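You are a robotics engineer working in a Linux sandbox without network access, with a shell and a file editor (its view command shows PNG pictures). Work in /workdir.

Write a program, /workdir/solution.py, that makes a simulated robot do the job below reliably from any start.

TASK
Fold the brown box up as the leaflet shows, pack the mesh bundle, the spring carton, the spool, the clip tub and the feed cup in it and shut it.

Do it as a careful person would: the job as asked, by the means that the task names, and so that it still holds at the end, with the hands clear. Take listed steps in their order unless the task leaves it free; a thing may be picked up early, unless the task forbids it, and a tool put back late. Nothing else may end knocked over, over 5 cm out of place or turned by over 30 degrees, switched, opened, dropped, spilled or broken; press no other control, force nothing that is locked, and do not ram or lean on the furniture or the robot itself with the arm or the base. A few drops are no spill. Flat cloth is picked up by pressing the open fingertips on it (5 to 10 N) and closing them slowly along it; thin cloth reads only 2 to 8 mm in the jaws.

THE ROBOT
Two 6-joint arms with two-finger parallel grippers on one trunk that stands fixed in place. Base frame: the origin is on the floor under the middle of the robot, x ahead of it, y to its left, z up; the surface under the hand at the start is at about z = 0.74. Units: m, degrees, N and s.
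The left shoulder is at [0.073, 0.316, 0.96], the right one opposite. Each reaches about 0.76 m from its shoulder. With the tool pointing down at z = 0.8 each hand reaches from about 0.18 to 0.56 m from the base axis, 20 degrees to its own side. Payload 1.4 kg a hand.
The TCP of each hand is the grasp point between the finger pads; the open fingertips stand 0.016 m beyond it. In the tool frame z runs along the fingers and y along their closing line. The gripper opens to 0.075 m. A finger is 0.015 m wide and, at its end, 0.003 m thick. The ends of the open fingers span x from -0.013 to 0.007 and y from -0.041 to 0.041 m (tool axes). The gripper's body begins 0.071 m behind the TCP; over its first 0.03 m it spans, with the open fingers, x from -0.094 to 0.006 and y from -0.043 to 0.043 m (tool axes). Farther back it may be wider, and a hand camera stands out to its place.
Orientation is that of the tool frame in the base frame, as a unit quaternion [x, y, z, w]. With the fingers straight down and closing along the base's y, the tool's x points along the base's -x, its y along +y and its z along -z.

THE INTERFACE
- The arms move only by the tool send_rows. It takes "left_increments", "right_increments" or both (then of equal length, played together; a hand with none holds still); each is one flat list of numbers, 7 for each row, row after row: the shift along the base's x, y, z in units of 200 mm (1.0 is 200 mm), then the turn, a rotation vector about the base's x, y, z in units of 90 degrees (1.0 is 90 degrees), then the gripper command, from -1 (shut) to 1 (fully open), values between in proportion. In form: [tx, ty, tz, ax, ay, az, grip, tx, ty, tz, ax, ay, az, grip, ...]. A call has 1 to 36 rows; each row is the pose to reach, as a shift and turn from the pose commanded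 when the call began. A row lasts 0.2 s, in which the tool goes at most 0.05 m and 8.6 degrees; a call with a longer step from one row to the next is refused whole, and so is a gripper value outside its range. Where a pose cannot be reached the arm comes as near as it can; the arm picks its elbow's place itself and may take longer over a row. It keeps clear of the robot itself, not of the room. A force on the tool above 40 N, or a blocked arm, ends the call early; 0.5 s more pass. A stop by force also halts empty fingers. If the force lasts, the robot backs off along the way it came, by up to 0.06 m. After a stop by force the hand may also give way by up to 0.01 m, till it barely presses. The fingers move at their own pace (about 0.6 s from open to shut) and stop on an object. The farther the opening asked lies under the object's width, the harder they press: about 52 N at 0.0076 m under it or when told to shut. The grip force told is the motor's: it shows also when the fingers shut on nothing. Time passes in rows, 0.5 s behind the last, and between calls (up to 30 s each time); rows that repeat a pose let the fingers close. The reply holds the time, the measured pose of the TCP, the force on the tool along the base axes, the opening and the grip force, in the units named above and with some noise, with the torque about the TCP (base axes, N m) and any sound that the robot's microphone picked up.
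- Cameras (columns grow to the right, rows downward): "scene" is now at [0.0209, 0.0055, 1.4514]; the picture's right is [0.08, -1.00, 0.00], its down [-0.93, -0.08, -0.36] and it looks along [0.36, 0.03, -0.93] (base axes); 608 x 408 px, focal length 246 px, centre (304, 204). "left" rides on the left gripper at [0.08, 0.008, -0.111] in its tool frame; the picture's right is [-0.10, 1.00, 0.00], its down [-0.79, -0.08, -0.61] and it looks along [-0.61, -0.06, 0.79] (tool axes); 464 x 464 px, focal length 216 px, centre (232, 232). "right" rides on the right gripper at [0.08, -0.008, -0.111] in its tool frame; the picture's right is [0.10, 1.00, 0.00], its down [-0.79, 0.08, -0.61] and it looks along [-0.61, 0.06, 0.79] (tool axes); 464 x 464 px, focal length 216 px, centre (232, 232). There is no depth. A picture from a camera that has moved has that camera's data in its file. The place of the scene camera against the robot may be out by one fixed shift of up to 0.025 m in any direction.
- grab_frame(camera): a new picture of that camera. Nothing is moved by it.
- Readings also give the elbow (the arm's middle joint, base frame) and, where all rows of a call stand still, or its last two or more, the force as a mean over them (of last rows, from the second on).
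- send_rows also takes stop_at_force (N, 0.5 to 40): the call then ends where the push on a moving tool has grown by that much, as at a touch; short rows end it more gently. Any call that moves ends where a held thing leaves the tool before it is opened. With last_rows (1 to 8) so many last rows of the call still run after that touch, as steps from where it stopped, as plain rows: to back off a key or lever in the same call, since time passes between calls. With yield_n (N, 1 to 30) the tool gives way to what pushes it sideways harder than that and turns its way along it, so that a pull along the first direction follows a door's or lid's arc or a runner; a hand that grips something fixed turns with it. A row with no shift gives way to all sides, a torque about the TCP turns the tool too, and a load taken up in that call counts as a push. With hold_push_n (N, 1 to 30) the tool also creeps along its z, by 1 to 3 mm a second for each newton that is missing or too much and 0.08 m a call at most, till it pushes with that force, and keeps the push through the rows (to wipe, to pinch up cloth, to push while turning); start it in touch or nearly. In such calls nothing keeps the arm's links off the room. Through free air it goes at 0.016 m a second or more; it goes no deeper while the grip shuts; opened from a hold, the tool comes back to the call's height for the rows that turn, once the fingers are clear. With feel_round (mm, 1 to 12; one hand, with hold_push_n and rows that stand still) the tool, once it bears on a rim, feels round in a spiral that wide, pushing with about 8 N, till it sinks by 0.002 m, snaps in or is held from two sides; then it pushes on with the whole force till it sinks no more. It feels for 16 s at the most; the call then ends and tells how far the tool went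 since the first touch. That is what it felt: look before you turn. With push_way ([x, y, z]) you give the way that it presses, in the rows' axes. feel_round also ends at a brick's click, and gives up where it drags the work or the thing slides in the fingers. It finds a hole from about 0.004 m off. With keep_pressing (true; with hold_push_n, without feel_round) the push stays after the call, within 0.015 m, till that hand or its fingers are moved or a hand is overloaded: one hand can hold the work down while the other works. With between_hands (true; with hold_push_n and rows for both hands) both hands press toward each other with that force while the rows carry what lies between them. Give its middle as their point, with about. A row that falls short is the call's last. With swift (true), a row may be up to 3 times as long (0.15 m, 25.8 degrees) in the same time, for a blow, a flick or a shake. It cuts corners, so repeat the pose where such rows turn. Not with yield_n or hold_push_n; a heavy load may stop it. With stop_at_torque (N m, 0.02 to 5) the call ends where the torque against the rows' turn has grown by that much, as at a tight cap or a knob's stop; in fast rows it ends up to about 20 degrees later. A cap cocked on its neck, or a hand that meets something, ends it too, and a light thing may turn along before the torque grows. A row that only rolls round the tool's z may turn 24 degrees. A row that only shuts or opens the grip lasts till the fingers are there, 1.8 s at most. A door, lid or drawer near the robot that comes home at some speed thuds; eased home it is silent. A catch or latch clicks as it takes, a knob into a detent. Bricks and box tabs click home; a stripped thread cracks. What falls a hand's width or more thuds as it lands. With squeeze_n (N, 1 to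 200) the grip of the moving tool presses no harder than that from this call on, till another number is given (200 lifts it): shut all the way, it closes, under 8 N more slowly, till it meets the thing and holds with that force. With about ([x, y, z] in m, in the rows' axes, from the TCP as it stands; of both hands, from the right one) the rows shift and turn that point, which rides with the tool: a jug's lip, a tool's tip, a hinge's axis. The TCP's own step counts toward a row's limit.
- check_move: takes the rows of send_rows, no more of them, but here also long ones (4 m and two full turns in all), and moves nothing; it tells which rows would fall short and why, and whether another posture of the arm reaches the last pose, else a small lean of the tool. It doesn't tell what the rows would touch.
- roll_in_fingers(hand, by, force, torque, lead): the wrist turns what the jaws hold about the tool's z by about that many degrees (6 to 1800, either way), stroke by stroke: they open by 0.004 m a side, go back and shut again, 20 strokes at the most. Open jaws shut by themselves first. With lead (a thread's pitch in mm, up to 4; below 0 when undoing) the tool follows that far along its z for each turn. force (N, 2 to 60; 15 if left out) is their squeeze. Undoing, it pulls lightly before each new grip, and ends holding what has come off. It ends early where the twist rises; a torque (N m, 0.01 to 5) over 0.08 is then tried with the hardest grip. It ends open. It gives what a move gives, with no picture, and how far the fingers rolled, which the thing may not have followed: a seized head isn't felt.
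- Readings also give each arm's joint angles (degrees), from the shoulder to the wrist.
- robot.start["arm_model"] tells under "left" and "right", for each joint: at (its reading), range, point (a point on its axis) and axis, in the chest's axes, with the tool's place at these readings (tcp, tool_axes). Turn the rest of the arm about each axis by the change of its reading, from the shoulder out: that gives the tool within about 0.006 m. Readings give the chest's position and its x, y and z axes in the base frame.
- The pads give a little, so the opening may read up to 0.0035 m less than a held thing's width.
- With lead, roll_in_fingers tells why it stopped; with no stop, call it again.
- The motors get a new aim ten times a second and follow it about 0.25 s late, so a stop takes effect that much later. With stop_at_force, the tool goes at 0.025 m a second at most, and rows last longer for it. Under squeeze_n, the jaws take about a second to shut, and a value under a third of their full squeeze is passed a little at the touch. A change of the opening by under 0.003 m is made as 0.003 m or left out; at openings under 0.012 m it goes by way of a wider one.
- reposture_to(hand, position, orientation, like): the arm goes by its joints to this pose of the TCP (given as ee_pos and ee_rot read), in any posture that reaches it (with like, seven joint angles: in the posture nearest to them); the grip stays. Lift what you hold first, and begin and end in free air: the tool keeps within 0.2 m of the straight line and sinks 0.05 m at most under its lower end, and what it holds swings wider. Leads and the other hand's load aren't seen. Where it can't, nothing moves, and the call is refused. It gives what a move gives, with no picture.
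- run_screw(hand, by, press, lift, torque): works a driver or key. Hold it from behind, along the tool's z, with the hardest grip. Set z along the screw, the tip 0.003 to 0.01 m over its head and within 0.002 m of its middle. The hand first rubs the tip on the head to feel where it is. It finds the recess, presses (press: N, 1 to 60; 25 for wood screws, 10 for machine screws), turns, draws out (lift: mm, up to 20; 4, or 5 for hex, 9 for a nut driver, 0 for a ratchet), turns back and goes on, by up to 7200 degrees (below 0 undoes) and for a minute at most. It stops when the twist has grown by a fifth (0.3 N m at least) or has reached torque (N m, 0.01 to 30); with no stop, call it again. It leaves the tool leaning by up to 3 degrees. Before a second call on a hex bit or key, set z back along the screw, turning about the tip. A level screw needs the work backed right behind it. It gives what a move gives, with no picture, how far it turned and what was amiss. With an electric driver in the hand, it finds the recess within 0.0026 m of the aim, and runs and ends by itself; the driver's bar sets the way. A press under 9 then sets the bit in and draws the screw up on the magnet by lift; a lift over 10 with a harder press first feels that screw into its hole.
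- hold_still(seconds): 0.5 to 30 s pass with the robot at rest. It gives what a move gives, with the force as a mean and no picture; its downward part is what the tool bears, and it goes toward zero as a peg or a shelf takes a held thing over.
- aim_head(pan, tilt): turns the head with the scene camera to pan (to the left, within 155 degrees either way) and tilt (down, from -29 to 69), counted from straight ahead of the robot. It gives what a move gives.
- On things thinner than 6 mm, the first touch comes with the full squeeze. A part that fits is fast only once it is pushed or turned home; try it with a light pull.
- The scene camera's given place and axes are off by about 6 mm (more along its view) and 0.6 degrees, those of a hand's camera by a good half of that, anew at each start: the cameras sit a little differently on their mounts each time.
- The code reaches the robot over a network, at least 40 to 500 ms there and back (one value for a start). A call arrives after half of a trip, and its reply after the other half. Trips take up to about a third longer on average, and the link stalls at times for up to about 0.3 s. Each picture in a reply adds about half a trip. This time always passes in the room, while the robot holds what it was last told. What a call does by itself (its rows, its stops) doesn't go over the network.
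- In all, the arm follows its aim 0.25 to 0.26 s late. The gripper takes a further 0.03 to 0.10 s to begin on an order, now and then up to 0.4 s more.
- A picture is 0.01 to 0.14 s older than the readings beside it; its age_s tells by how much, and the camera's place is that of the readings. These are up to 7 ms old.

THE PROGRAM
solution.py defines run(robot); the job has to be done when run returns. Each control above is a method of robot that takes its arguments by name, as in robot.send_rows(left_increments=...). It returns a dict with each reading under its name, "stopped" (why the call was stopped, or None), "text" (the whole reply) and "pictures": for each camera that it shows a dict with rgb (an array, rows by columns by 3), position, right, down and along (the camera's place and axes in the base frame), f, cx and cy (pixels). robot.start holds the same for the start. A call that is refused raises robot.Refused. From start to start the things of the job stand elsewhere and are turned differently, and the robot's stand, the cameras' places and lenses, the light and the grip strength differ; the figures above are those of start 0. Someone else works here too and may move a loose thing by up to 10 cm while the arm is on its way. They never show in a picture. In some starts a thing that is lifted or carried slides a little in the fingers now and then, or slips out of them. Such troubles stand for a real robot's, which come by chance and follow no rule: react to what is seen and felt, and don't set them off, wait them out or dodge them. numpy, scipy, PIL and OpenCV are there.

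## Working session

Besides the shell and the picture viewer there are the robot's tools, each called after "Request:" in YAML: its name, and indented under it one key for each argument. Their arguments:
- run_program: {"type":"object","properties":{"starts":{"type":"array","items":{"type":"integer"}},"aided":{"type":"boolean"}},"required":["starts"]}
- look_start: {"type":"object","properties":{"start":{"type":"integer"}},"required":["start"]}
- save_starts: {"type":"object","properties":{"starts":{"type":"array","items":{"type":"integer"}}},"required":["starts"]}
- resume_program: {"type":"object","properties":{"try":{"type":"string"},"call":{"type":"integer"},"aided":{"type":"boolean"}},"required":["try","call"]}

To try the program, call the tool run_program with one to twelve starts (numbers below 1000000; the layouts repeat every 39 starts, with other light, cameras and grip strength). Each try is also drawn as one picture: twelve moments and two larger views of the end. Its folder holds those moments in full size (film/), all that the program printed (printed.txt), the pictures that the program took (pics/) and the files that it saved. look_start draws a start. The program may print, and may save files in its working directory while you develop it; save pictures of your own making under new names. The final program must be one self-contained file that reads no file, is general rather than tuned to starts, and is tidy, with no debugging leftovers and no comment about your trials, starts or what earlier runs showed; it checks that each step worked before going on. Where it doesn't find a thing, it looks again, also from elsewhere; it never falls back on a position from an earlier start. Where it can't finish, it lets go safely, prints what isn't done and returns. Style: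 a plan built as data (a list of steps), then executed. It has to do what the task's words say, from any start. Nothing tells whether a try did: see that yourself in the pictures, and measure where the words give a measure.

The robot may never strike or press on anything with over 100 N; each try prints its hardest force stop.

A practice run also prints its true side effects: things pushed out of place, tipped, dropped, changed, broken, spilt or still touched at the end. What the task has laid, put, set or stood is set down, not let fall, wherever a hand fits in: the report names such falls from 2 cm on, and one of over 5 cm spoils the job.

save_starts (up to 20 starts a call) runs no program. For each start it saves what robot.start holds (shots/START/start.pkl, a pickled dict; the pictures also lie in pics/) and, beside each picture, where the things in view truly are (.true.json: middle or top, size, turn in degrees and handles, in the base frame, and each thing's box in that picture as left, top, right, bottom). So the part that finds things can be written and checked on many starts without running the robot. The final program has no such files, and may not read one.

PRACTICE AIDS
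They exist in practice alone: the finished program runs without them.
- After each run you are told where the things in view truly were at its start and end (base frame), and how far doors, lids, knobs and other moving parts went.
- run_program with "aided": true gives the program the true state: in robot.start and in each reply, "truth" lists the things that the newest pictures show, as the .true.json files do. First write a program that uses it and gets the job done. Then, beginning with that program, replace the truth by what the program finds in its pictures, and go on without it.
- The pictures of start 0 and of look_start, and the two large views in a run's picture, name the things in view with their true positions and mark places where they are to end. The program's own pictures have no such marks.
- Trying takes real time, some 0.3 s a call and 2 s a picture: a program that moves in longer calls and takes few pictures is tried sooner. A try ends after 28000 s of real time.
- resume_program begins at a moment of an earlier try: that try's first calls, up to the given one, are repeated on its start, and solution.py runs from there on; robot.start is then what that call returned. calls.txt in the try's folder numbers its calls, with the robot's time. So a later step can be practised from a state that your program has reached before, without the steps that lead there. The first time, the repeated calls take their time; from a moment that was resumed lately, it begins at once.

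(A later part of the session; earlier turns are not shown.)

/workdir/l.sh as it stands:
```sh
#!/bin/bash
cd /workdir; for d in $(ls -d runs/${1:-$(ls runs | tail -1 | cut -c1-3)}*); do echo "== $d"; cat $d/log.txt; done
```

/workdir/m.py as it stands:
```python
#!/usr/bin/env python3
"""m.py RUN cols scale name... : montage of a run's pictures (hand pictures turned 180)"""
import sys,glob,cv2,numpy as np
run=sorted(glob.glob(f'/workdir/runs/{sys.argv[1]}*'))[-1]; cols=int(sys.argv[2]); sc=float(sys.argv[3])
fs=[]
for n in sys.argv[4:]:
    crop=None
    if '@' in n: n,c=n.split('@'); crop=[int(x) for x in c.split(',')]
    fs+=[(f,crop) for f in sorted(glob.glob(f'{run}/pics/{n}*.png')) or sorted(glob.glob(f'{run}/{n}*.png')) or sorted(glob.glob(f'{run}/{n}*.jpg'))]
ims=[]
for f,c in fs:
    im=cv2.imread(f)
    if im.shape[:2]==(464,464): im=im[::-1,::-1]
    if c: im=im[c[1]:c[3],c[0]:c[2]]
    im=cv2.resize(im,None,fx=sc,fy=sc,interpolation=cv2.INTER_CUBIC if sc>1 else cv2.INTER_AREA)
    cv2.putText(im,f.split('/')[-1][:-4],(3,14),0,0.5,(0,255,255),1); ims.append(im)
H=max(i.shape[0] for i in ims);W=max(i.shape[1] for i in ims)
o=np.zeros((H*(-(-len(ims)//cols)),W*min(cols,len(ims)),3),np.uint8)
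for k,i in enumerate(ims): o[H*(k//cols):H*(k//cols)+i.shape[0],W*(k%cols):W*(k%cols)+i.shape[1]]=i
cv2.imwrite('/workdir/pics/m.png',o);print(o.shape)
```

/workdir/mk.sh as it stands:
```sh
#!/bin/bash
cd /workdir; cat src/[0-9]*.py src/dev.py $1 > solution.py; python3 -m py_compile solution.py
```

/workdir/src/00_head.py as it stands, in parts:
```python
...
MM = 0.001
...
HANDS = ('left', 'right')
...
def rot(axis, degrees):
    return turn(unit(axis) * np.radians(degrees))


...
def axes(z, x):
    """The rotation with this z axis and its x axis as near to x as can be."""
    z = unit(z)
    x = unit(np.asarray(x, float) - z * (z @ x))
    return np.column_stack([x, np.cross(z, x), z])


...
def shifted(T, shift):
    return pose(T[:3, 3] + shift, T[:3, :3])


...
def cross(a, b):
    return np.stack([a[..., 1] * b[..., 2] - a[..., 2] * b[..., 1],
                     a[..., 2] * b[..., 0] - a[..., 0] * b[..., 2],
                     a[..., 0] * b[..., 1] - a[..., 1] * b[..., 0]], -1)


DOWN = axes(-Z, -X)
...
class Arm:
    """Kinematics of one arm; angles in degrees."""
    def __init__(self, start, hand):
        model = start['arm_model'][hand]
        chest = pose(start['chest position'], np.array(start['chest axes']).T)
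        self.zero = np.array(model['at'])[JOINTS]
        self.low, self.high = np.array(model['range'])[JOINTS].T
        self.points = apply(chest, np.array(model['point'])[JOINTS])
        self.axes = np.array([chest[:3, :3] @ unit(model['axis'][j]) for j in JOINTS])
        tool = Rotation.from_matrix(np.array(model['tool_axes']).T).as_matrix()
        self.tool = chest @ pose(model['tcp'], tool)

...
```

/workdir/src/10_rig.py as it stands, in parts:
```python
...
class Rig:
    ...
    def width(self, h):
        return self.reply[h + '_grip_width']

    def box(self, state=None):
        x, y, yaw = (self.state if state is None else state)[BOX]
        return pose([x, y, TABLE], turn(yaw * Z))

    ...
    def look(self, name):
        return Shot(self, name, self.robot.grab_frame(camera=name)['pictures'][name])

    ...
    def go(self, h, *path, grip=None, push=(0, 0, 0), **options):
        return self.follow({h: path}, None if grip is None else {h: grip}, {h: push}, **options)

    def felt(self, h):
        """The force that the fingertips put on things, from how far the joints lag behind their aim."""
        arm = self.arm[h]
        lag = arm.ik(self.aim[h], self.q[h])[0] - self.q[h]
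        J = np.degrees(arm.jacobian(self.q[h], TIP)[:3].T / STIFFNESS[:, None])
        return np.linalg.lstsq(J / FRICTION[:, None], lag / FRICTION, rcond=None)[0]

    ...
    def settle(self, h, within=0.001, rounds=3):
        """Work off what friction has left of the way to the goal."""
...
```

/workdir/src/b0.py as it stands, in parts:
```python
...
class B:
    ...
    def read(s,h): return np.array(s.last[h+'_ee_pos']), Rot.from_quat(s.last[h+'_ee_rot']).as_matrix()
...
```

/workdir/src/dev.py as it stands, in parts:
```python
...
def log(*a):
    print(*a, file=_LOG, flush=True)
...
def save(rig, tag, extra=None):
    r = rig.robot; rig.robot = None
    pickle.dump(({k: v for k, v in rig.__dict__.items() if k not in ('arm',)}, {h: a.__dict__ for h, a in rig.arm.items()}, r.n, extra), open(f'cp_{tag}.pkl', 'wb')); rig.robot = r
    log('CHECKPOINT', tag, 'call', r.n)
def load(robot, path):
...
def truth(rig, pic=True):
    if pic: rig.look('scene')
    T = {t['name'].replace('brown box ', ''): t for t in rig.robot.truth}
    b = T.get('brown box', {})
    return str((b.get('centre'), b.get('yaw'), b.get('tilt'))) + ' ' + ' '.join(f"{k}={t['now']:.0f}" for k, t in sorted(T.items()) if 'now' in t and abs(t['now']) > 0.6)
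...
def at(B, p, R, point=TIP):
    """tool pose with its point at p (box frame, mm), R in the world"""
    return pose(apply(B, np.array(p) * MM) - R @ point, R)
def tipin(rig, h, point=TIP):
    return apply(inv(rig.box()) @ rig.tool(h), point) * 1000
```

Request:
resume_program:
  try: "017_start25"
  call: 52
  aided: true

```text
start 25: the program ran to its end; ended at 143 s after 43 calls; force stops 0; side effects: spares lid is still touched; picture: runs/018_start25/film.png
truly, at the start (base frame, m): brown box middle [0.378, 0.141, 0.741], turned -178.0 degrees; mesh bundle middle [0.301, 0.398, 0.75], turned -98.0 degrees; brown box inside top [0.379, 0.139, 0.743], turned -178.0 degrees; spring carton middle [0.365, -0.343, 0.753], turned -99.0 degrees; spool middle [0.402, 0.428, 0.752], turned 62.0 degrees; clip tub middle [0.54, 0.387, 0.754], turned -44.0 degrees; feed cup middle [0.518, -0.258, 0.755], turned 28.0 degrees; brown box wall top middle [0.375, 0.274, 0.741], turned to -0.0 degrees (shut 90.0, open 0.0); brown box inner wall middle [0.374, 0.299, 0.741], turned to 0.0 degrees (shut 90.0, open 0.0); brown box front wall middle [0.376, 0.249, 0.741], turned to -0.0 degrees (shut 90.0, open 0.0); brown box right front ear middle [0.263, 0.248, 0.741], turned to -0.0 degrees (shut 90.0, open 0.0); brown box right side middle [0.265, 0.138, 0.741], turned to 0.0 degrees (shut 90.0, open 0.0); brown box left front ear middle [0.488, 0.254, 0.741], turned to -0.0 degrees (shut 90.0, open 0.0); brown box left side middle [0.492, 0.144, 0.741], turned to 0.0 degrees (shut 90.0, open 0.0); brown box lid flap middle [0.387, -0.169, 0.741], turned to 0.0 degrees (shut 90.0, open 0.0); brown box back wall middle [0.381, 0.033, 0.741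], turned to -0.0 degrees (shut 90.0, open 0.0)
truly, at the end (base frame, m): brown box middle [0.373, 0.142, 0.742], turned -178.0 degrees; mesh bundle middle [0.301, 0.398, 0.75], turned -98.0 degrees; brown box inside top [0.373, 0.141, 0.743], turned -178.0 degrees; spool middle [0.402, 0.428, 0.752], turned 62.0 degrees; clip tub middle [0.54, 0.387, 0.754], turned -44.0 degrees; feed cup middle [0.518, -0.258, 0.755], turned 28.0 degrees; brown box back wall middle [0.377, 0.034, 0.741], turned to -0.2 degrees (shut 90.0, open 0.0); brown box right back ear middle [0.264, 0.031, 0.745], turned to 0.4 degrees (shut 90.0, open 0.0); brown box lid middle [0.38, -0.069, 0.741], turned to 0.3 degrees (shut 90.0, open 0.0); brown box right side middle [0.26, 0.139, 0.745], turned to 8.2 degrees (shut 90.0, open 0.0); brown box right lid wing middle [0.277, -0.075, 0.742], turned to 0.7 degrees (shut 90.0, open 0.0); brown box right front ear middle [0.257, 0.249, 0.745], turned to 0.2 degrees (shut 90.0, open 0.0); brown box front wall middle [0.369, 0.251, 0.742], turned to 0.3 degrees (shut 90.0, open 0.0); brown box wall top middle [0.369, 0.275, 0.742], turned to -0.0 degrees (shut 90.0, open 0.0); brown box left back ear middle [0.489, 0.038, 0.742], turned to 0.2 degrees (shut 90.0, open 0.0); brown box left lid wing middle [0.484, -0.068, 0.742], turned to 0.2 degrees (shut 90.0, open 0.0)
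truly, parts that move: brown box wall top turns from 90 (shut) to 0 (open) degrees: -0 at the start, -0 to -0 on the way, -0 at the end; brown box inner wall turns from 90 (shut) to 0 (open) degrees: 0 at the start, 0 to 0 on the way, -0 at the end; brown box front wall turns from 90 (shut) to 0 (open) degrees: -0 at the start, -0 to 0.4 on the way, 0.3 at the end; brown box right front ear turns from 90 (shut) to 0 (open) degrees: -0 at the start, -0 to 0.2 on the way, 0.2 at the end; brown box right side turns from 90 (shut) to 0 (open) degrees: 0 at the start, 0 to 33.3 on the way, 8.2 at the end; brown box left front ear turns from 90 (shut) to 0 (open) degrees: -0 at the start, -0 to -0 on the way, -0 at the end; brown box left side turns from 90 (shut) to 0 (open) degrees: 0 at the start, 0 to 0.2 on the way, 0.2 at the end; brown box lid flap turns from 90 (shut) to 0 (open) degrees: 0 at the start, 0 to 0 on the way, 0 at the end
```

```bash
cd /workdir; ./l.sh; ./m.py 018 3 0.9 '*left'
```

```text
== runs/018_start25
joints in tool [[ 172.4 -206.1  -43.2]
 [ 159.5 -200.2  -86.5]
 [  98.4 -181.8 -342.6]
 [ -50.7   -6.2 -239.7]
 [ -71.3   28.7 -166.2]
 [ -44.1    0.  -131. ]] [[-0.   0.2  1. ]
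 [ 0.7  0.7 -0.1]
 [ 0.7  0.7 -0.1]
 [ 0.7  0.7 -0.1]
 [-0.7  0.7 -0. ]
 [ 0.  -0.  -1. ]]
 in [72.1  1.   3.4] out [145.1   1.    4.3] 73.0 0.0 [  1.   -1.3 -17.4] ([0.377, 0.141, 0.741], -178.0, 0) right side=12
(12, 0, np.float64(64.6)) in [74.2  1.6  2.7] out [137.6   1.4   3.5] 63.4 2.4 [  1.9  -1.4 -18.9] ([0.376, 0.141, 0.741], -178.0, 0) right side=13
(25, 9, np.float64(63.4)) in [73.3  1.7  3. ] out [135.4   1.6  13.5] 63.0 0.0 [  2.8  -0.6 -16.5] ([0.376, 0.141, 0.741], -178.0, 0) right side=21
(40, 19, np.float64(61.1)) in [74.2  1.9  2.9] out [130.3   1.5  22.6] 59.5 0.1 [  2.4  -0.3 -13.5] ([0.376, 0.141, 0.741], -178.0, 0) right side=13
(55, 29, np.float64(58.0)) in [74.1  2.3  2.5] out [122.6   2.2  29.8] 55.7 0.1 [  1.7  -0.2 -12.6] ([0.375, 0.141, 0.741], -178.0, 0) right side=13
(65, 35, np.float64(55.4)) in [73.7  2.3  2.2] out [117.3   2.2  34.3] 54.1 0.1 [  1.3  -0.3 -12.4] ([0.375, 0.141, 0.741], -178.0, 0) right side=13
open in [74.1 -1.6  7.6] out [133.4  -1.   52.2] 74.2 0.0 [-0.5 -0.1  0.2] ([0.375, 0.141, 0.741], -178.0, 0) right side=13
open in [69.6 -0.4 68.2] out [143.8  -0.3  68.6] 74.2 0.1 [-0.2  0.4  2.4] ([0.375, 0.141, 0.741], -178.0, 0) right side=13
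 in [71.8 -1.5  3.2] out [134.1  -1.4   3.7] 62.4 0.9 [  1.   -1.4 -17.6] ([0.376, 0.141, 0.741], -178.0, 0) right side=1
(44, 0, np.float64(54.3)) in [74.1 -0.9  3. ] out [126.5  -1.1   4.4] 52.5 0.0 [  1.9  -0.8 -17.5] ([0.375, 0.141, 0.741], -178.0, 0) right side=2
(60, 10, np.float64(50.2)) in [74.2 -0.6  2.9] out [121.4  -0.7  11.6] 48.0 0.1 [  2.6  -0.3 -15.6] ([0.375, 0.141, 0.741], -178.0, 0) right side=9
(80, 21, np.float64(43.5)) in [74.2 -0.2  2.6] out [112.8  -0.3  18.2] 41.6 0.1 [  2.   -0.1 -13.6] ([0.374, 0.141, 0.741], -178.0, 0) right side=9
(95, 29, np.float64(37.4)) in [74.7  0.3  2.4] out [105.    0.2  19.7] 34.9 0.1 [  1.3   0.  -12.5] ([0.373, 0.14, 0.741], -178.0, 0) right side=9
(105, 34, np.float64(32.7)) in [74.7  0.5  1.7] out [99.7  0.4 18.9] 30.4 0.1 [  0.7   0.  -11.8] ([0.373, 0.14, 0.741], -178.0, 0) right side=9
(115, 38, np.float64(27.6)) in [74.8  0.5  1.6] out [94.5  0.6 17.6] 25.3 0.1 [  0.4   0.1 -12.1] ([0.372, 0.14, 0.741], -178.0, 0) right side=9
open in [74.8  0.3  8.3] out [132.3   0.9  54.8] 73.9 0.1 [-0.7 -0.   0.2] ([0.372, 0.14, 0.741], -178.0, 0) right side=9
open in [70.  -0.4 69.4] out [143.9  -0.3  69.6] 73.9 0.1 [-0.3  0.3  1.5] ([0.372, 0.14, 0.741], -178.0, 0) right side=9
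CHECKPOINT away call 82
   ! 85 send_rows ['right hand out of reach, approached as far as the arm can: row 12 (row 12: the arm would meet the other arm; short by 0.017 m and 1.0 degrees)']
100 [ 81.7 -20.   34.3] [ 82.2 -20.6  34.5] [-0.2  0.5 -0.3] ([0.373, 0.142, 0.742], -178.0, 0) right lid wing=1 right side=9
80 [ 93.5 -20.   35.7] [ 93.6 -20.2  35.9] [-0.2  0.6 -0.9] ([0.373, 0.142, 0.742], -178.0, 0) right lid wing=1 right side=9
60 [105.  -20.   32.9] [105.1 -20.6  33.2] [-0.3  0.3 -0.8] ([0.373, 0.142, 0.742], -178.0, 0) right lid wing=1 right side=9
40 [115.  -20.   26.4] [116.1 -20.9  26.7] [-0.4  0.2 -0.7] ([0.373, 0.142, 0.742], -178.0, 0) right lid wing=1 right side=9
20 [122.1 -20.   16.9] [123.9 -21.8  16. ] [-0.1  0.2 -3.5] ([0.373, 0.142, 0.742], -178.0, 0) right lid wing=1 right side=9
20 [122.1 -20.   16.9] [128.4 -24.8   4.1] [ -0.5   0.7 -16. ] ([0.373, 0.142, 0.742], -178.0, 0) right lid wing=1
([0.373, 0.142, 0.742], -178.0, 0) right lid wing=1 right side=8
(418, 1254, 3)
```

View /workdir/pics/m.png

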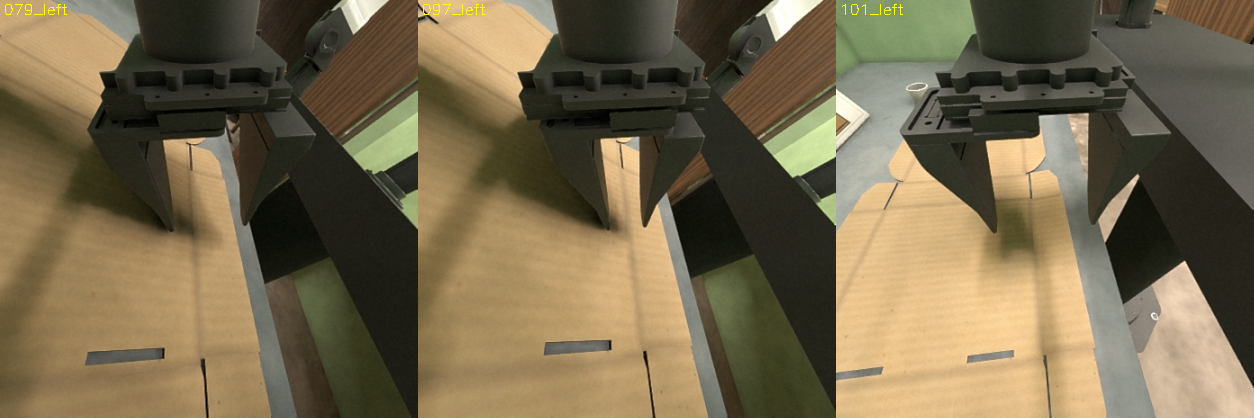

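```bash
cd /workdir; cat > e.py <<'EOF'
def run(robot):
    rig = load(robot,'017*/cp_away.pkl'); B=rig.box(); b=B[:3,:3]; h='left'
    out=b@X; ax=np.cross(out,Z)     # rolling about ax lifts the outer finger
    R0=axes(-Z,ax*np.sign(ax@Y))
    s=np.sign(R0[:,1]@out); L=43.2; d=12
    def P(a,g,z=2):
        return at(B,(91.5-d,0,z),rot(ax,a)@R0,np.array([.002,-s*g/2,.0155]))
    def W(a,g,N,M):
        r=-rot(ax,a)@out*g/2
        return np.r_[-N*Z,np.cross(r,-N*Z)+M*ax]
    def rep(t=''):
        g=rig.width(h); log(t,'in',tipin(rig,h,[.002,-s*g/2,.0155]),'out',tipin(rig,h,[.002,s*g/2,.0155]),round(g*1000,1),rig.reply[h+'_grasp_force'],b.T@rig.felt(h),truth(rig,0)[28:])
    def side(): return [t['now'] for t in rig.robot.truth if t['name'].endswith('right side')][0]
    def chord(th,hh):
        t=np.radians(th); v=np.array([L*np.cos(t)+1.5*np.sin(t)+d,L*np.sin(t)-1.5*np.cos(t)-1.5]); n=np.linalg.norm(v)
        return np.degrees(np.arctan2(v[1],v[0])-np.arcsin(hh/n)),np.sqrt(n*n-hh*hh)*MM
    rig.look('scene')
    for stage,top in enumerate((65,100,125)):
        th0=side(); hh=L*np.sin(np.radians(th0))-3; g=chord(th0,hh)[1]+.010
        rig.go(h,shifted(P(0,g,50),out*.002),P(0,g,9),grip=g); rig.settle(h); rig.look('scene')
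        rig.go(h,P(0,g),push=W(0,g,14,0)); rep()
        g=chord(th0,hh)[1]
        if stage==0: rig.go(h,P(0,g),push=W(0,g,14,0),grip=0,squeeze_n=11,rest=5); rep()
        for th in np.linspace(th0,top,6)[1:]:
            a,g=chord(th,hh)
            rig.go(h,P(a,g),push=W(a,g,16,.15),grip=0 if stage==0 else max(0,g-.004),step=.012,rest=2,squeeze_n=11 if stage==0 else 200); rep((round(th),round(a),round(g*1000)))
            if side()<th-22: log('slipped'); return
        rig.look(h)
        rig.go(h,P(a,.06,8),grip=.06,rest=3); rep('open')
        rig.go(h,P(0,.06,70)); rep('open'); save(rig,f's{stage}')
EOF
./mk.sh e.py
```

```text
(no output)
```

Request:
resume_program:
  try: "017_start25"
  call: 52
  aided: true

```text
start 25: the program ran to its end; ended at 119 s after 24 calls; force stops 0; side effects: spares is still touched; picture: runs/019_start25/film.png
truly, at the start (base frame, m): brown box middle [0.378, 0.141, 0.741], turned -178.0 degrees; mesh bundle middle [0.301, 0.398, 0.75], turned -98.0 degrees; brown box inside top [0.379, 0.139, 0.743], turned -178.0 degrees; spring carton middle [0.365, -0.343, 0.753], turned -99.0 degrees; spool middle [0.402, 0.428, 0.752], turned 62.0 degrees; clip tub middle [0.54, 0.387, 0.754], turned -44.0 degrees; feed cup middle [0.518, -0.258, 0.755], turned 28.0 degrees; brown box wall top middle [0.375, 0.274, 0.741], turned to -0.0 degrees (shut 90.0, open 0.0); brown box inner wall middle [0.374, 0.299, 0.741], turned to 0.0 degrees (shut 90.0, open 0.0); brown box front wall middle [0.376, 0.249, 0.741], turned to -0.0 degrees (shut 90.0, open 0.0); brown box right front ear middle [0.263, 0.248, 0.741], turned to -0.0 degrees (shut 90.0, open 0.0); brown box right side middle [0.265, 0.138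, 0.741], turned to 0.0 degrees (shut 90.0, open 0.0); brown box left front ear middle [0.488, 0.254, 0.741], turned to -0.0 degrees (shut 90.0, open 0.0); brown box left side middle [0.492, 0.144, 0.741], turned to 0.0 degrees (shut 90.0, open 0.0); brown box lid flap middle [0.387, -0.169, 0.741], turned to 0.0 degrees (shut 90.0, open 0.0); brown box back wall middle [0.381, 0.033, 0.741], turned to -0.0 degrees (shut 90.0, open 0.0)
truly, at the end (base frame, m): brown box middle [0.379, 0.14, 0.741], turned -179.0 degrees; brown box inside top [0.379, 0.139, 0.743], turned -179.0 degrees; spring carton middle [0.365, -0.343, 0.753], turned -99.0 degrees; feed cup middle [0.518, -0.258, 0.755], turned 28.0 degrees; brown box right side middle [0.267, 0.137, 0.749], turned to 21.0 degrees (shut 90.0, open 0.0); brown box right back ear middle [0.27, 0.03, 0.749], turned to 0.2 degrees (shut 90.0, open 0.0); brown box right front ear middle [0.265, 0.248, 0.749], turned to 0.0 degrees (shut 90.0, open 0.0); brown box back wall middle [0.382, 0.032, 0.742], turned to 0.1 degrees (shut 90.0, open 0.0); brown box front wall middle [0.376, 0.249, 0.742], turned to 0.3 degrees (shut 90.0, open 0.0); brown box wall top middle [0.376, 0.273, 0.742], turned to -0.0 degrees (shut 90.0, open 0.0); brown box inner wall middle [0.375, 0.298, 0.742], turned to -0.0 degrees (shut 90.0, open 0.0); brown box left side middle [0.492, 0.143, 0.742], turned to 0.0 degrees (shut 90.0, open 0.0); brown box right lid wing middle [0.281, -0.076, 0.742], turned to 0.0 degrees (shut 90.0, open 0.0); brown box lid middle [0.385, -0.071, 0.742], turned to -0.1 degrees (shut 90.0, open 0.0); brown box left back ear middle [0.495, 0.036, 0.742], turned to 0.1 degrees (shut 90.0, open 0.0); brown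 box left front ear middle [0.489, 0.253, 0.742], turned to 0.0 degrees (shut 90.0, open 0.0)
truly, parts that move: brown box wall top turns from 90 (shut) to 0 (open) degrees: -0 at the start, -0 to -0 on the way, -0 at the end; brown box inner wall turns from 90 (shut) to 0 (open) degrees: 0 at the start, 0 to 0 on the way, -0 at the end; brown box front wall turns from 90 (shut) to 0 (open) degrees: -0 at the start, -0 to 0.3 on the way, 0.3 at the end; brown box right front ear turns from 90 (shut) to 0 (open) degrees: -0 at the start, -0 to -0 on the way, 0 at the end; brown box right side turns from 90 (shut) to 0 (open) degrees: 0 at the start, 0 to 48.2 on the way, 21 at the end; brown box left front ear turns from 90 (shut) to 0 (open) degrees: -0 at the start, -0 to -0 on the way, 0 at the end; brown box left side turns from 90 (shut) to 0 (open) degrees: 0 at the start, 0 to 0 on the way, 0 at the end; brown box lid flap turns from 90 (shut) to 0 (open) degrees: 0 at the start, 0 to 0 on the way, 0 at the end
```

```bash
cd /workdir; ./l.sh
```

```text
== runs/019_start25
 in [82.4  1.6  3.3] out [146.4   1.5   4.2] 64.0 0.1 [  1.1  -1.3 -19.3] .0, 0) right side=12
 in [83.6  2.4  3. ] out [136.7   2.3   3.7] 53.1 9.7 [  0.9  -1.5 -18.8] .0, 0) right side=12
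(23, 8, 54) in [89.1  2.5  2.9] out [133.8   2.3  10.8] 45.4 7.2 [  2.4  -0.7 -17.5] .0, 0) right side=23
(33, 17, 53) in [92.3  3.1  3.3] out [130.    2.9  15.7] 39.7 7.5 [  2.1  -0.6 -15.6] 0, 0) right side=23
(44, 25, 52) in [91.6  2.7  2.8] out [126.9   2.8  20.3] 39.4 7.3 [  1.4  -0.4 -13.7] .0, 0) right side=31
(54, 33, 50) in [90.2  2.7  2.2] out [122.6   2.7  24.5] 39.4 6.9 [  0.4  -0.2 -12.4] .0, 0) right side=39
(65, 42, 48) in [89.6  2.6  1.4] out [118.2   2.6  28.5] 39.4 6.5 [ -0.8   0.  -12.1] .0, 0) right side=48
open in [85.6  0.7  9.1] out [129.3   0.9  50.9] 60.5 0.0 [-1.1 -0.2  0.4] , 0) right side=20
open in [79.1 -0.6 70.2] out [139.6  -0.4  70.4] 60.5 0.0 [-0.3  0.3  1.1] , 0) right side=20
CHECKPOINT s0 call 68
 in [84.3  0.8  3.2] out [147.6   0.6   4.5] 63.4 0.0 [  1.5  -1.1 -19.7] , 0) right side=20
(36, 13, 52) in [85.1  1.9  3. ] out [130.8   1.5  13.7] 47.0 0.0 [  2.7  -0.4 -16.3] 0, 0) right side=27
(52, 25, 49) in [83.7  2.2  2.5] out [125.8   1.8  22.8] 46.7 0.1 [  2.   -0.2 -14.6] 0, 0) right side=21
slipped
```

```bash
cd /workdir
cat > e.py <<'EOF'
def run(robot):
    rig = load(robot,'019*/cp_s0.pkl'); B=shifted(rig.box(),[.001,0,0]); b=B[:3,:3]; h='left'
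    out=b@X; ax=np.cross(out,Z)     # rolling about ax lifts the outer finger
    R0=axes(-Z,ax*np.sign(ax@Y))
    s=np.sign(R0[:,1]@out); L=43.2; d=5
    def P(a,g,z=2,dx=0):
        return at(B,(91.5-d+dx,0,z),rot(ax,a)@R0,np.array([.002,-s*g/2,.0155]))
    def W(a,g,N,M):
        r=-rot(ax,a)@out*g/2
        return np.r_[-N*Z,np.cross(r,-N*Z)+M*ax]
    def rep(t=''):
        g=rig.width(h); log(t,'in',tipin(rig,h,[.002,-s*g/2,.0155]),'out',tipin(rig,h,[.002,s*g/2,.0155]),round(g*1000,1),rig.reply[h+'_grasp_force'],b.T@rig.felt(h),truth(rig,0)[:16],side())
    def side(): return [t['now'] for t in rig.robot.truth if t['name'].endswith('right side')][0]
    rig.look('scene')
    for stage in range(3):
        g=L*MM*np.cos(np.radians(side()))+.014
        rig.go(h,P(-3,g,50,-3),P(-3,g,9,-3),grip=g); rig.settle(h); rig.look('scene')
        rig.go(h,P(-3,g,2,-3),push=W(0,g,18,0)); rep()
        rig.go(h,P(-3,g-.006),push=W(0,g,20,0),grip=0,squeeze_n=14,rest=6); rep()
        for a in (8,18,28,38,48):
            g=rig.width(h); was=side()
            rig.go(h,P(a,g),push=W(a,g,20,.2),step=.012,rest=2); rep(a)
            if side()<was-5: log('slipped'); return
        if stage==0: rig.robot.hold_still(seconds=30); rig.robot.hold_still(seconds=30); log('held',side())
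        rig.look(h)
        rig.go(h,P(a,.06,8),grip=.06,rest=3); rep('open')
        rig.go(h,P(0,.06,70)); rep('open'); save(rig,f's{stage}')
EOF
./mk.sh e.py
```

```text
(no output)
```

Request:
resume_program:
  try: "019_start25"
  call: 68
  aided: true

```text
start 25: the program ran to its end; ended at 231 s after 44 calls; force stops 0; side effects: none; picture: runs/020_start25/film.png
truly, at the start (base frame, m): brown box middle [0.378, 0.141, 0.741], turned -178.0 degrees; mesh bundle middle [0.301, 0.398, 0.75], turned -98.0 degrees; brown box inside top [0.379, 0.139, 0.743], turned -178.0 degrees; spring carton middle [0.365, -0.343, 0.753], turned -99.0 degrees; spool middle [0.402, 0.428, 0.752], turned 62.0 degrees; clip tub middle [0.54, 0.387, 0.754], turned -44.0 degrees; feed cup middle [0.518, -0.258, 0.755], turned 28.0 degrees; brown box wall top middle [0.375, 0.274, 0.741], turned to -0.0 degrees (shut 90.0, open 0.0); brown box inner wall middle [0.374, 0.299, 0.741], turned to 0.0 degrees (shut 90.0, open 0.0); brown box front wall middle [0.376, 0.249, 0.741], turned to -0.0 degrees (shut 90.0, open 0.0); brown box right front ear middle [0.263, 0.248, 0.741], turned to -0.0 degrees (shut 90.0, open 0.0); brown box right side middle [0.265, 0.138, 0.741], turned to 0.0 degrees (shut 90.0, open 0.0); brown box left front ear middle [0.488, 0.254, 0.741], turned to -0.0 degrees (shut 90.0, open 0.0); brown box left side middle [0.492, 0.144, 0.741], turned to 0.0 degrees (shut 90.0, open 0.0); brown box lid flap middle [0.387, -0.169, 0.741], turned to 0.0 degrees (shut 90.0, open 0.0); brown box back wall middle [0.381, 0.033, 0.741], turned to -0.0 degrees (shut 90.0, open 0.0)
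truly, at the end (base frame, m): brown box middle [0.379, 0.146, 0.742], turned -178.0 degrees; mesh bundle middle [0.301, 0.398, 0.75], turned -98.0 degrees; brown box inside top [0.379, 0.144, 0.743], turned -178.0 degrees; spring carton middle [0.365, -0.343, 0.753], turned -99.0 degrees; clip tub middle [0.54, 0.387, 0.754], turned -44.0 degrees; feed cup middle [0.518, -0.258, 0.755], turned 28.0 degrees; brown box right side middle [0.282, 0.143, 0.762], turned to 73.5 degrees (shut 90.0, open 0.0); brown box right back ear middle [0.285, 0.035, 0.762], turned to 0.1 degrees (shut 90.0, open 0.0); brown box right front ear middle [0.278, 0.253, 0.762], turned to -0.8 degrees (shut 90.0, open 0.0); brown box back wall middle [0.383, 0.037, 0.742], turned to -0.3 degrees (shut 90.0, open 0.0); brown box front wall middle [0.376, 0.254, 0.742], turned to 0.4 degrees (shut 90.0, open 0.0); brown box wall top middle [0.375, 0.279, 0.742], turned to 1.2 degrees (shut 90.0, open 0.0); brown box inner wall middle [0.374, 0.303, 0.743], turned to 1.1 degrees (shut 90.0, open 0.0); brown box right lid wing middle [0.283, -0.072, 0.742], turned to 0.2 degrees (shut 90.0, open 0.0); brown box left side middle [0.492, 0.149, 0.742], turned to 0.1 degrees (shut 90.0, open 0.0); brown box lid middle [0.386, -0.066, 0.742], turned to 0.2 degrees (shut 90.0, open 0.0)
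truly, parts that move: brown box wall top turns from 90 (shut) to 0 (open) degrees: -0 at the start, -0 to 1.4 on the way, 1.2 at the end; brown box inner wall turns from 90 (shut) to 0 (open) degrees: 0 at the start, 0 to 1.1 on the way, 1.1 at the end; brown box front wall turns from 90 (shut) to 0 (open) degrees: -0 at the start, -0 to 2.4 on the way, 0.4 at the end; brown box right front ear turns from 90 (shut) to 0 (open) degrees: -0 at the start, -0.8 to -0 on the way, -0.8 at the end; brown box right side turns from 90 (shut) to 0 (open) degrees: 0 at the start, 0 to 131.3 on the way, 73.5 at the end; brown box left front ear turns from 90 (shut) to 0 (open) degrees: -0 at the start, -0 to -0 on the way, -0 at the end; brown box left side turns from 90 (shut) to 0 (open) degrees: 0 at the start, 0 to 0.1 on the way, 0.1 at the end; brown box lid flap turns from 90 (shut) to 0 (open) degrees: 0 at the start, 0 to 0 on the way, 0 at the end
```

```bash
cd /workdir; ./l.sh
```

```text
== runs/020_start25
 in [86.   1.6  3.1] out [140.4   1.6   1.1] 54.4 0.0 [  1.3  -1.1 -22.4] ([0.38, 0.14, 0. 20.0
 in [87.4  1.8  2.7] out [131.6   1.6   0.3] 44.2 14.2 [  2.2  -0.8 -23.4] ([0.38, 0.14, 0. 20.0
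8 in [86.4  2.3  2.7] out [129.2   2.    8.9] 43.2 9.7 [  3.6  -0.6 -22.6] ([0.38, 0.14, 0. 33.2
18 in [89.8  2.7  2.7] out [125.6   2.5  14.9] 37.8 16.0 [  3.   -0.3 -19.9] ([0.381, 0.14, 0 43.3
28 in [88.9  3.   2. ] out [121.8   2.8  19.8] 37.4 13.5 [  1.9  -0.2 -18. ] ([0.381, 0.14, 0 53.3
38 in [87.3  2.7  1.2] out [116.4   2.4  24.3] 37.1 11.7 [  1.4   0.  -17.8] ([0.381, 0.14, 0 63.7
48 in [87.   2.5  0.3] out [111.3   2.   27.5] 36.5 9.0 [  0.5   0.1 -17.4] ([0.381, 0.14, 0 74.3
held 74.7
open in [90.3 -1.4  8.4] out [129.8  -0.8  54.2] 60.5 0.0 [-0.7 -0.1  0.4] ([0.381, 0.14, 0 42.6
open in [86.  -0.2 69.5] out [146.5  -0.2  69.8] 60.5 0.2 [-0.4  0.2  1.3] ([0.381, 0.14, 0 42.6
CHECKPOINT s0 call 85
 in [87.3 -2.6  3.1] out [132.7  -2.4   1.4] 45.4 0.1 [  1.2  -1.1 -23.2] ([0.381, 0.14, 0 42.6
 in [89.9 -1.9  2.7] out [105.3  -1.9   1.2] 15.4 5.8 [  3.1  -0.2 -23.3] ([0.38, 0.14, 0. 66.9
8 in [88.8 -1.9  2.6] out [91.4 -1.9  2.9] 2.6 29.7 [  2.8   0.  -21. ] ([0.38, 0.14, 0. 96.9
18 in [87.5 -1.5  2. ] out [89.6 -1.5  2.6] 2.2 29.1 [  1.9  -0.  -20. ] ([0.38, 0.14, 0. 106.7
28 in [86.5 -1.4  1.3] out [89.3 -1.5  2.8] 3.2 17.5 [  1.4   0.3 -19.1] ([0.38, 0.14, 0. 114.6
38 in [85.2 -1.4  0.2] out [89.5 -1.4  3.5] 5.4 17.8 [  0.6   0.7 -17.6] ([0.38, 0.14, 0. 120.6
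48 in [83.7 -0.3 -2. ] out [89.8 -0.4  4.6] 9.0 17.9 [ -0.4   1.1 -16.9] ([0.381, 0.14, 0 124.5
open in [89.1 -3.3  8.5] out [128.3  -2.   53.3] 59.5 0.1 [-0.3  0.9 -0.3] ([0.378, 0.142,  67.8
open in [85.4 -0.3 69. ] out [144.9  -0.1  69.2] 59.5 0.0 [-0.3  0.3  1.5] ([0.378, 0.142,  67.8
CHECKPOINT s1 call 97
 in [85.1  3.6  2.9] out [114.9   3.6   2. ] 29.8 0.2 [  0.4  -0.9 -21.8] ([0.378, 0.142,  67.7
 in [88.   3.9  2.8] out [95.7  3.8  2.3] 7.7 17.7 [  1.7  -0.2 -22.5] ([0.378, 0.142,  88.3
8 in [86.   3.9  2.7] out [93.3  3.9  3.8] 7.4 15.0 [  1.9  -0.8 -22. ] ([0.378, 0.142,  100.4
18 in [88.7  4.4  3. ] out [91.2  4.4  3.8] 2.6 17.4 [  1.7  -0.7 -20.6] ([0.378, 0.142,  109.1
28 in [87.6  4.3  1.3] out [89.9  4.3  2.5] 2.6 17.2 [  0.9  -0.5 -18.7] ([0.378, 0.142,  118.0
38 in [86.9  4.   0.2] out [89.   4.   1.8] 2.6 15.9 [  0.3  -0.2 -17.7] ([0.378, 0.142,  125.6
48 in [85.2  4.4 -2.3] out [88.6  4.3  1.5] 5.1 17.6 [ -0.6   0.1 -17.2] ([0.378, 0.142,  131.3
open in [89.3  0.2  7.7] out [128.9   0.6  53.5] 60.5 0.0 [-0.1 -0.  -0.6] ([0.377, 0.145,  73.5
open in [85.6 -0.3 69.7] out [146.1  -0.3  70. ] 60.5 0.1 [-0.4  0.3  1.3] ([0.379, 0.146,  73.5
CHECKPOINT s2 call 112
```

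```bash
cd /workdir
cat > e.py <<'EOF'
def run(robot):
    rig = load(robot,'020*/cp_s0.pkl'); B=shifted(rig.box(),[.002,0,0]); b=B[:3,:3]; h='left'
    out=b@X; ax=np.cross(out,Z)     # rolling about ax lifts the outer finger
    R0=axes(-Z,ax*np.sign(ax@Y))
    s=np.sign(R0[:,1]@out); L=43.2; d=5
    def P(a,g,z=2,dx=0):
        return at(B,(91.5-d+dx,0,z),rot(ax,a)@R0,np.array([.002,-s*g/2,.0155]))
    def rep(t=''):
        g=rig.width(h); log(t,'in',tipin(rig,h,[.002,-s*g/2,.0155]),round(g*1000,1),rig.reply[h+'_grasp_force'],b.T@rig.felt(h),truth(rig,0)[:36],side(),rig.reply['time_s'],round(time.time()-t0))
    def side(): return [t['now'] for t in rig.robot.truth if t['name'].endswith('right side')][0]
    rig.look('scene'); t0=time.time(); g=.046
    rig.go(h,P(0,g,50),P(0,g,9),grip=g); rig.look('scene')
    rig.go(h,P(0,g,2),push=-15*Z)
    for n in (0,1,3,12):
        rig.go(h,P(0,0,2,2),push=-15*Z,grip=0,squeeze_n=200,rest=6); rep('shut')
        for i in range(n): rig.robot.hold_still(seconds=30)
        rig.go(h,P(0,g,2),push=-15*Z,grip=g,rest=3); rep(n)
    rig.go(h,P(0,0,2,2),push=-15*Z,grip=0,rest=6)
    rig.go(h,P(35,0,2,2),push=-15*Z); rep()
    rig.go(h,P(35,.06,8),grip=.06,rest=3);rig.go(h,P(0,.06,70)); rep('open')
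    # press it over with a fingertip, the other hand holding
    r='right'; Rr=rot(X,35)@rot(Z,20)@DOWN; Rl=rot(X,-25)@R0
    rig.go(h,at(B,(125,-20,70),Rl),grip=0)
    rig.go(r,at(B,(0,75,70),Rr),at(B,(0,75,8),Rr),grip=0);rig.go(r,at(B,(0,75,2),Rr),push=-22*Z)
    rig.go(h,at(B,(118,-10,32),Rl)); rig.look('scene')
    for th in (80,100,120,135,150,160,170):
        t=np.radians(th); p=(91.5+35*np.cos(t)+3*np.sin(t),-10,1.5+35*np.sin(t)-3*np.cos(t)); F=(th-.615*(th-13) if th>130 else th-70)*.2
        rig.go(h,at(B,p,Rl),push=b@[-F*np.sin(t),0,F*np.cos(t)],step=.01); log(th,np.array(p)); rep()
    rig.look('left'); rig.go(h,at(B,(100,-10,40),Rl),at(B,(120,-10,70),Rl),step=.01); rep()
EOF
./mk.sh e.py
```

```text
(no output)
```

Request:
resume_program:
  try: "020_start25"
  call: 85
  aided: true

```text
start 25: the program ran to its end; ended at 726 s after 46 calls; force stops 1, the hardest at 40 N; side effects: spares is still touched; picture: runs/021_start25/film.png
truly, at the start (base frame, m): brown box middle [0.378, 0.141, 0.741], turned -178.0 degrees; mesh bundle middle [0.301, 0.398, 0.75], turned -98.0 degrees; brown box inside top [0.379, 0.139, 0.743], turned -178.0 degrees; spring carton middle [0.365, -0.343, 0.753], turned -99.0 degrees; spool middle [0.402, 0.428, 0.752], turned 62.0 degrees; clip tub middle [0.54, 0.387, 0.754], turned -44.0 degrees; feed cup middle [0.518, -0.258, 0.755], turned 28.0 degrees; brown box wall top middle [0.375, 0.274, 0.741], turned to -0.0 degrees (shut 90.0, open 0.0); brown box inner wall middle [0.374, 0.299, 0.741], turned to 0.0 degrees (shut 90.0, open 0.0); brown box front wall middle [0.376, 0.249, 0.741], turned to -0.0 degrees (shut 90.0, open 0.0); brown box right front ear middle [0.263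, 0.248, 0.741], turned to -0.0 degrees (shut 90.0, open 0.0); brown box right side middle [0.265, 0.138, 0.741], turned to 0.0 degrees (shut 90.0, open 0.0); brown box left front ear middle [0.488, 0.254, 0.741], turned to -0.0 degrees (shut 90.0, open 0.0); brown box left side middle [0.492, 0.144, 0.741], turned to 0.0 degrees (shut 90.0, open 0.0); brown box lid flap middle [0.387, -0.169, 0.741], turned to 0.0 degrees (shut 90.0, open 0.0); brown box back wall middle [0.381, 0.033, 0.741], turned to -0.0 degrees (shut 90.0, open 0.0)
truly, at the end (base frame, m): brown box middle [0.38, 0.139, 0.741], turned -177.0 degrees; mesh bundle middle [0.301, 0.398, 0.75], turned -98.0 degrees; brown box inside top [0.38, 0.138, 0.743], turned -177.0 degrees; spool middle [0.402, 0.428, 0.752], turned 62.0 degrees; clip tub middle [0.54, 0.387, 0.754], turned -44.0 degrees; brown box back wall middle [0.385, 0.031, 0.742], turned to 0.3 degrees (shut 90.0, open 0.0); brown box right side middle [0.279, 0.135, 0.761], turned to 63.8 degrees (shut 90.0, open 0.0); brown box right back ear middle [0.284, 0.027, 0.761], turned to -0.1 degrees (shut 90.0, open 0.0); brown box right front ear middle [0.274, 0.245, 0.761], turned to -0.2 degrees (shut 90.0, open 0.0); brown box left back ear middle [0.498, 0.037, 0.742], turned to 0.4 degrees (shut 90.0, open 0.0); brown box lid middle [0.39, -0.072, 0.742], turned to -0.3 degrees (shut 90.0, open 0.0); brown box left side middle [0.493, 0.145, 0.742], turned to 0.3 degrees (shut 90.0, open 0.0); brown box right lid wing middle [0.287, -0.079, 0.742], turned to 0.0 degrees (shut 90.0, open 0.0); brown box front wall middle [0.375, 0.248, 0.742], turned to 0.3 degrees (shut 90.0, open 0.0); brown box left lid wing middle [0.494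, -0.069, 0.742], turned to 0.1 degrees (shut 90.0, open 0.0); brown box wall top middle [0.373, 0.272, 0.742], turned to -0.1 degrees (shut 90.0, open 0.0)
truly, parts that move: brown box wall top turns from 90 (shut) to 0 (open) degrees: -0 at the start, -0.1 to -0 on the way, -0.1 at the end; brown box inner wall turns from 90 (shut) to 0 (open) degrees: 0 at the start, 0 to 0 on the way, -0 at the end; brown box front wall turns from 90 (shut) to 0 (open) degrees: -0 at the start, -0 to 0.4 on the way, 0.3 at the end; brown box right front ear turns from 90 (shut) to 0 (open) degrees: -0 at the start, -0.2 to -0 on the way, -0.2 at the end; brown box right side turns from 90 (shut) to 0 (open) degrees: 0 at the start, 0 to 118.4 on the way, 63.8 at the end; brown box left front ear turns from 90 (shut) to 0 (open) degrees: -0 at the start, -0 to 0.1 on the way, 0.1 at the end; brown box left side turns from 90 (shut) to 0 (open) degrees: 0 at the start, 0 to 0.3 on the way, 0.3 at the end; brown box lid flap turns from 90 (shut) to 0 (open) degrees: 0 at the start, 0 to 0 on the way, 0 at the end
```

```bash
cd /workdir; ./l.sh
```

```text
== runs/021_start25
shut in [89.3 -1.5  2.8] 2.2 50.2 [ -0.1  -1.3 -17.5] ([0.38, 0.14, 0.741], -178.0, 0) rig 90.1 196.5 3
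0 in [88.5 -2.3  3. ] 45.4 0.1 [ -0.4  -0.1 -15.1] ([0.38, 0.14, 0.741], -178.0, 0) rig 47.3 197.9 4
   ! 92 send_rows ['stopped in row 3 (left hand): the force on the tool passed its limit at 40 N (the readings are from after the stop); the commanded pose is now the measured one']
shut in [86.7 -2.3  4.3] 25.0 0.5 [0. 0. 0.] ([0.382, 0.141, 0.741], -178.0, 0) r 59.2 199.0 4
1 in [82.1 -2.9  2.8] 46.1 0.3 [  0.8   0.4 -14.7] ([0.386, 0.141, 0.741], -179.0, 0) r 47.6 231.7 17
shut in [84.9 -2.4  2.7] 2.2 53.9 [  0.7  -0.8 -16.5] ([0.385, 0.141, 0.741], -178.0, 0) r 88.8 233.7 18
3 in [84.  -2.2  3.1] 46.4 0.0 [  0.5   0.2 -14.1] ([0.386, 0.141, 0.741], -178.0, 0) r 51.6 326.8 68
shut in [87.  -0.8  2.8] 2.2 54.1 [  0.1  -1.1 -17.4] ([0.383, 0.14, 0.741], -178.0, 0) ri 89.8 328.8 70
12 in [85.1 -1.6  2.9] 45.4 0.1 [  0.3   0.2 -13.9] ([0.384, 0.14, 0.741], -178.0, 0) ri 52.2 697.0 275
 in [79.   2.4  0.6] 2.9 54.4 [  1.    0.3 -13.8] ([0.388, 0.137, 0.741], -178.0, 0) r 118.4 700.9 278
open in [87.2  0.2 68.6] 60.2 0.0 [-0.5 -0.1  2.3] ([0.38, 0.139, 0.741], -177.0, 0) ri 59.5 705.1 280
80 [100.5 -10.   35.4]
 in [101.1  -8.7  36.4] 0.0 41.5 [-2.2 -0.4  0.6] ([0.38, 0.139, 0.741], -177.0, 0) ri 81.6 716.1 284
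100 [ 88.4 -10.   36.5]
 in [79.7 -8.8 36.5] 0.0 41.3 [-4.3 -0.6  2.3] ([0.38, 0.139, 0.741], -177.0, 0) ri 110.9 717.3 284
120 [ 76.6 -10.   33.3]
 in [17.2 -1.4 46.6] 0.0 41.0 [-1.4 -0.4 -1.5] ([0.38, 0.139, 0.741], -177.0, 0) ri 64.1 718.5 285
135 [ 68.9 -10.   28.4]
 in [11.8 -6.8 35.6] 0.0 41.5 [-0.9 -0.3 -1.2] ([0.38, 0.139, 0.741], -177.0, 0) ri 63.8 719.6 285
150 [ 62.7 -10.   21.6]
 in [ 22.2 -12.3  18.1] 0.0 41.9 [-0.1 -0.4  0.4] ([0.38, 0.139, 0.741], -177.0, 0) ri 63.8 720.8 286
160 [ 59.6 -10.   16.3]
 in [ 34.9 -18.2   6.6] 0.0 41.8 [ 0.  -0.  -0.4] ([0.38, 0.139, 0.741], -177.0, 0) ri 63.8 721.8 286
170 [ 57.6 -10.   10.5]
 in [ 37.8 -18.7   4.5] 0.0 41.8 [ 0.8  0.7 -6.4] ([0.38, 0.139, 0.741], -177.0, 0) ri 63.8 722.8 287
 in [119.5 -12.   68.6] 0.0 41.5 [ 0.1 -0.3 -0.1] ([0.38, 0.139, 0.741], -177.0, 0) ri 63.8 725.6 288
```

```bash
cd /workdir
python3 - <<'EOF'
import pickle,sys,glob,json
exec(open('src/00_head.py').read())
np.set_printoptions(precision=3,suppress=True,linewidth=200)
s=pickle.load(open('shots/25/start.pkl','rb'))
for h in HANDS:
    a=Arm(s,h); print(a.low,a.high,a.zero); print(a.points)
EOF
python3 - <<'EOF'
import pickle,glob,cv2,numpy as np,json
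exec(open('/workdir/src/00_head.py').read())
ims=[]
for i in (4,19,3,23,10,13,35,31,21,8,14,34):
    s=pickle.load(open(f'/workdir/shots/{i}/start.pkl','rb')); p=s['pictures']['scene']
    xs=np.arange(.85,.05,-.0025); ys=np.arange(.65,-.65,-.0025)
    P=np.stack([*np.meshgrid(xs,ys,indexing='ij'),np.full((len(xs),len(ys)),.74)],-1)
    L=(P-p['position'])@np.array([p['right'],p['down'],p['along']]).T
    u=(p['cx']-.5+p['f']*L[...,0]/L[...,2]).astype('f4'); v=(p['cy']-.5+p['f']*L[...,1]/L[...,2]).astype('f4')
    im=cv2.remap(p['rgb'][...,::-1].copy(),u,v,1)
    for x in np.arange(.1,.81,.1): r=int((.85-x)/.0025); im[r,::6]=(0,255,255); cv2.putText(im,f'{x:.1f}',(0,r),0,.35,(0,255,255))
    im[::6,260]=(0,255,255)
    cv2.putText(im,str(i),(40,20),0,.7,(0,0,255),2); ims.append(im)
cv2.imwrite('/workdir/pics/m.png',np.vstack([np.hstack(ims[k:k+3]) for k in range(0,12,3)]))
EOF
```

```text
[-148.  -88.    2.  -88.    2. -118.] [173. 118. 175.  88. 178. 118.] [  3.07   8.48 101.85  69.42  90.01   3.02]
[[0.06  0.3   0.919]
 [0.08  0.299 0.96 ]
 [0.119 0.297 1.221]
 [0.369 0.283 1.192]
 [0.409 0.281 1.118]
 [0.37  0.283 1.083]]
[-148.  -88.    2.  -88.    2. -118.] [173. 118. 175.  88. 178. 118.] [-17.91   6.97 104.33  68.92  90.77 -17.84]
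[[ 0.06  -0.3    0.919]
 [ 0.079 -0.306  0.96 ]
 [ 0.109 -0.316  1.222]
 [ 0.347 -0.393  1.189]
 [ 0.385 -0.405  1.115]
 [ 0.347 -0.393  1.08 ]]
```

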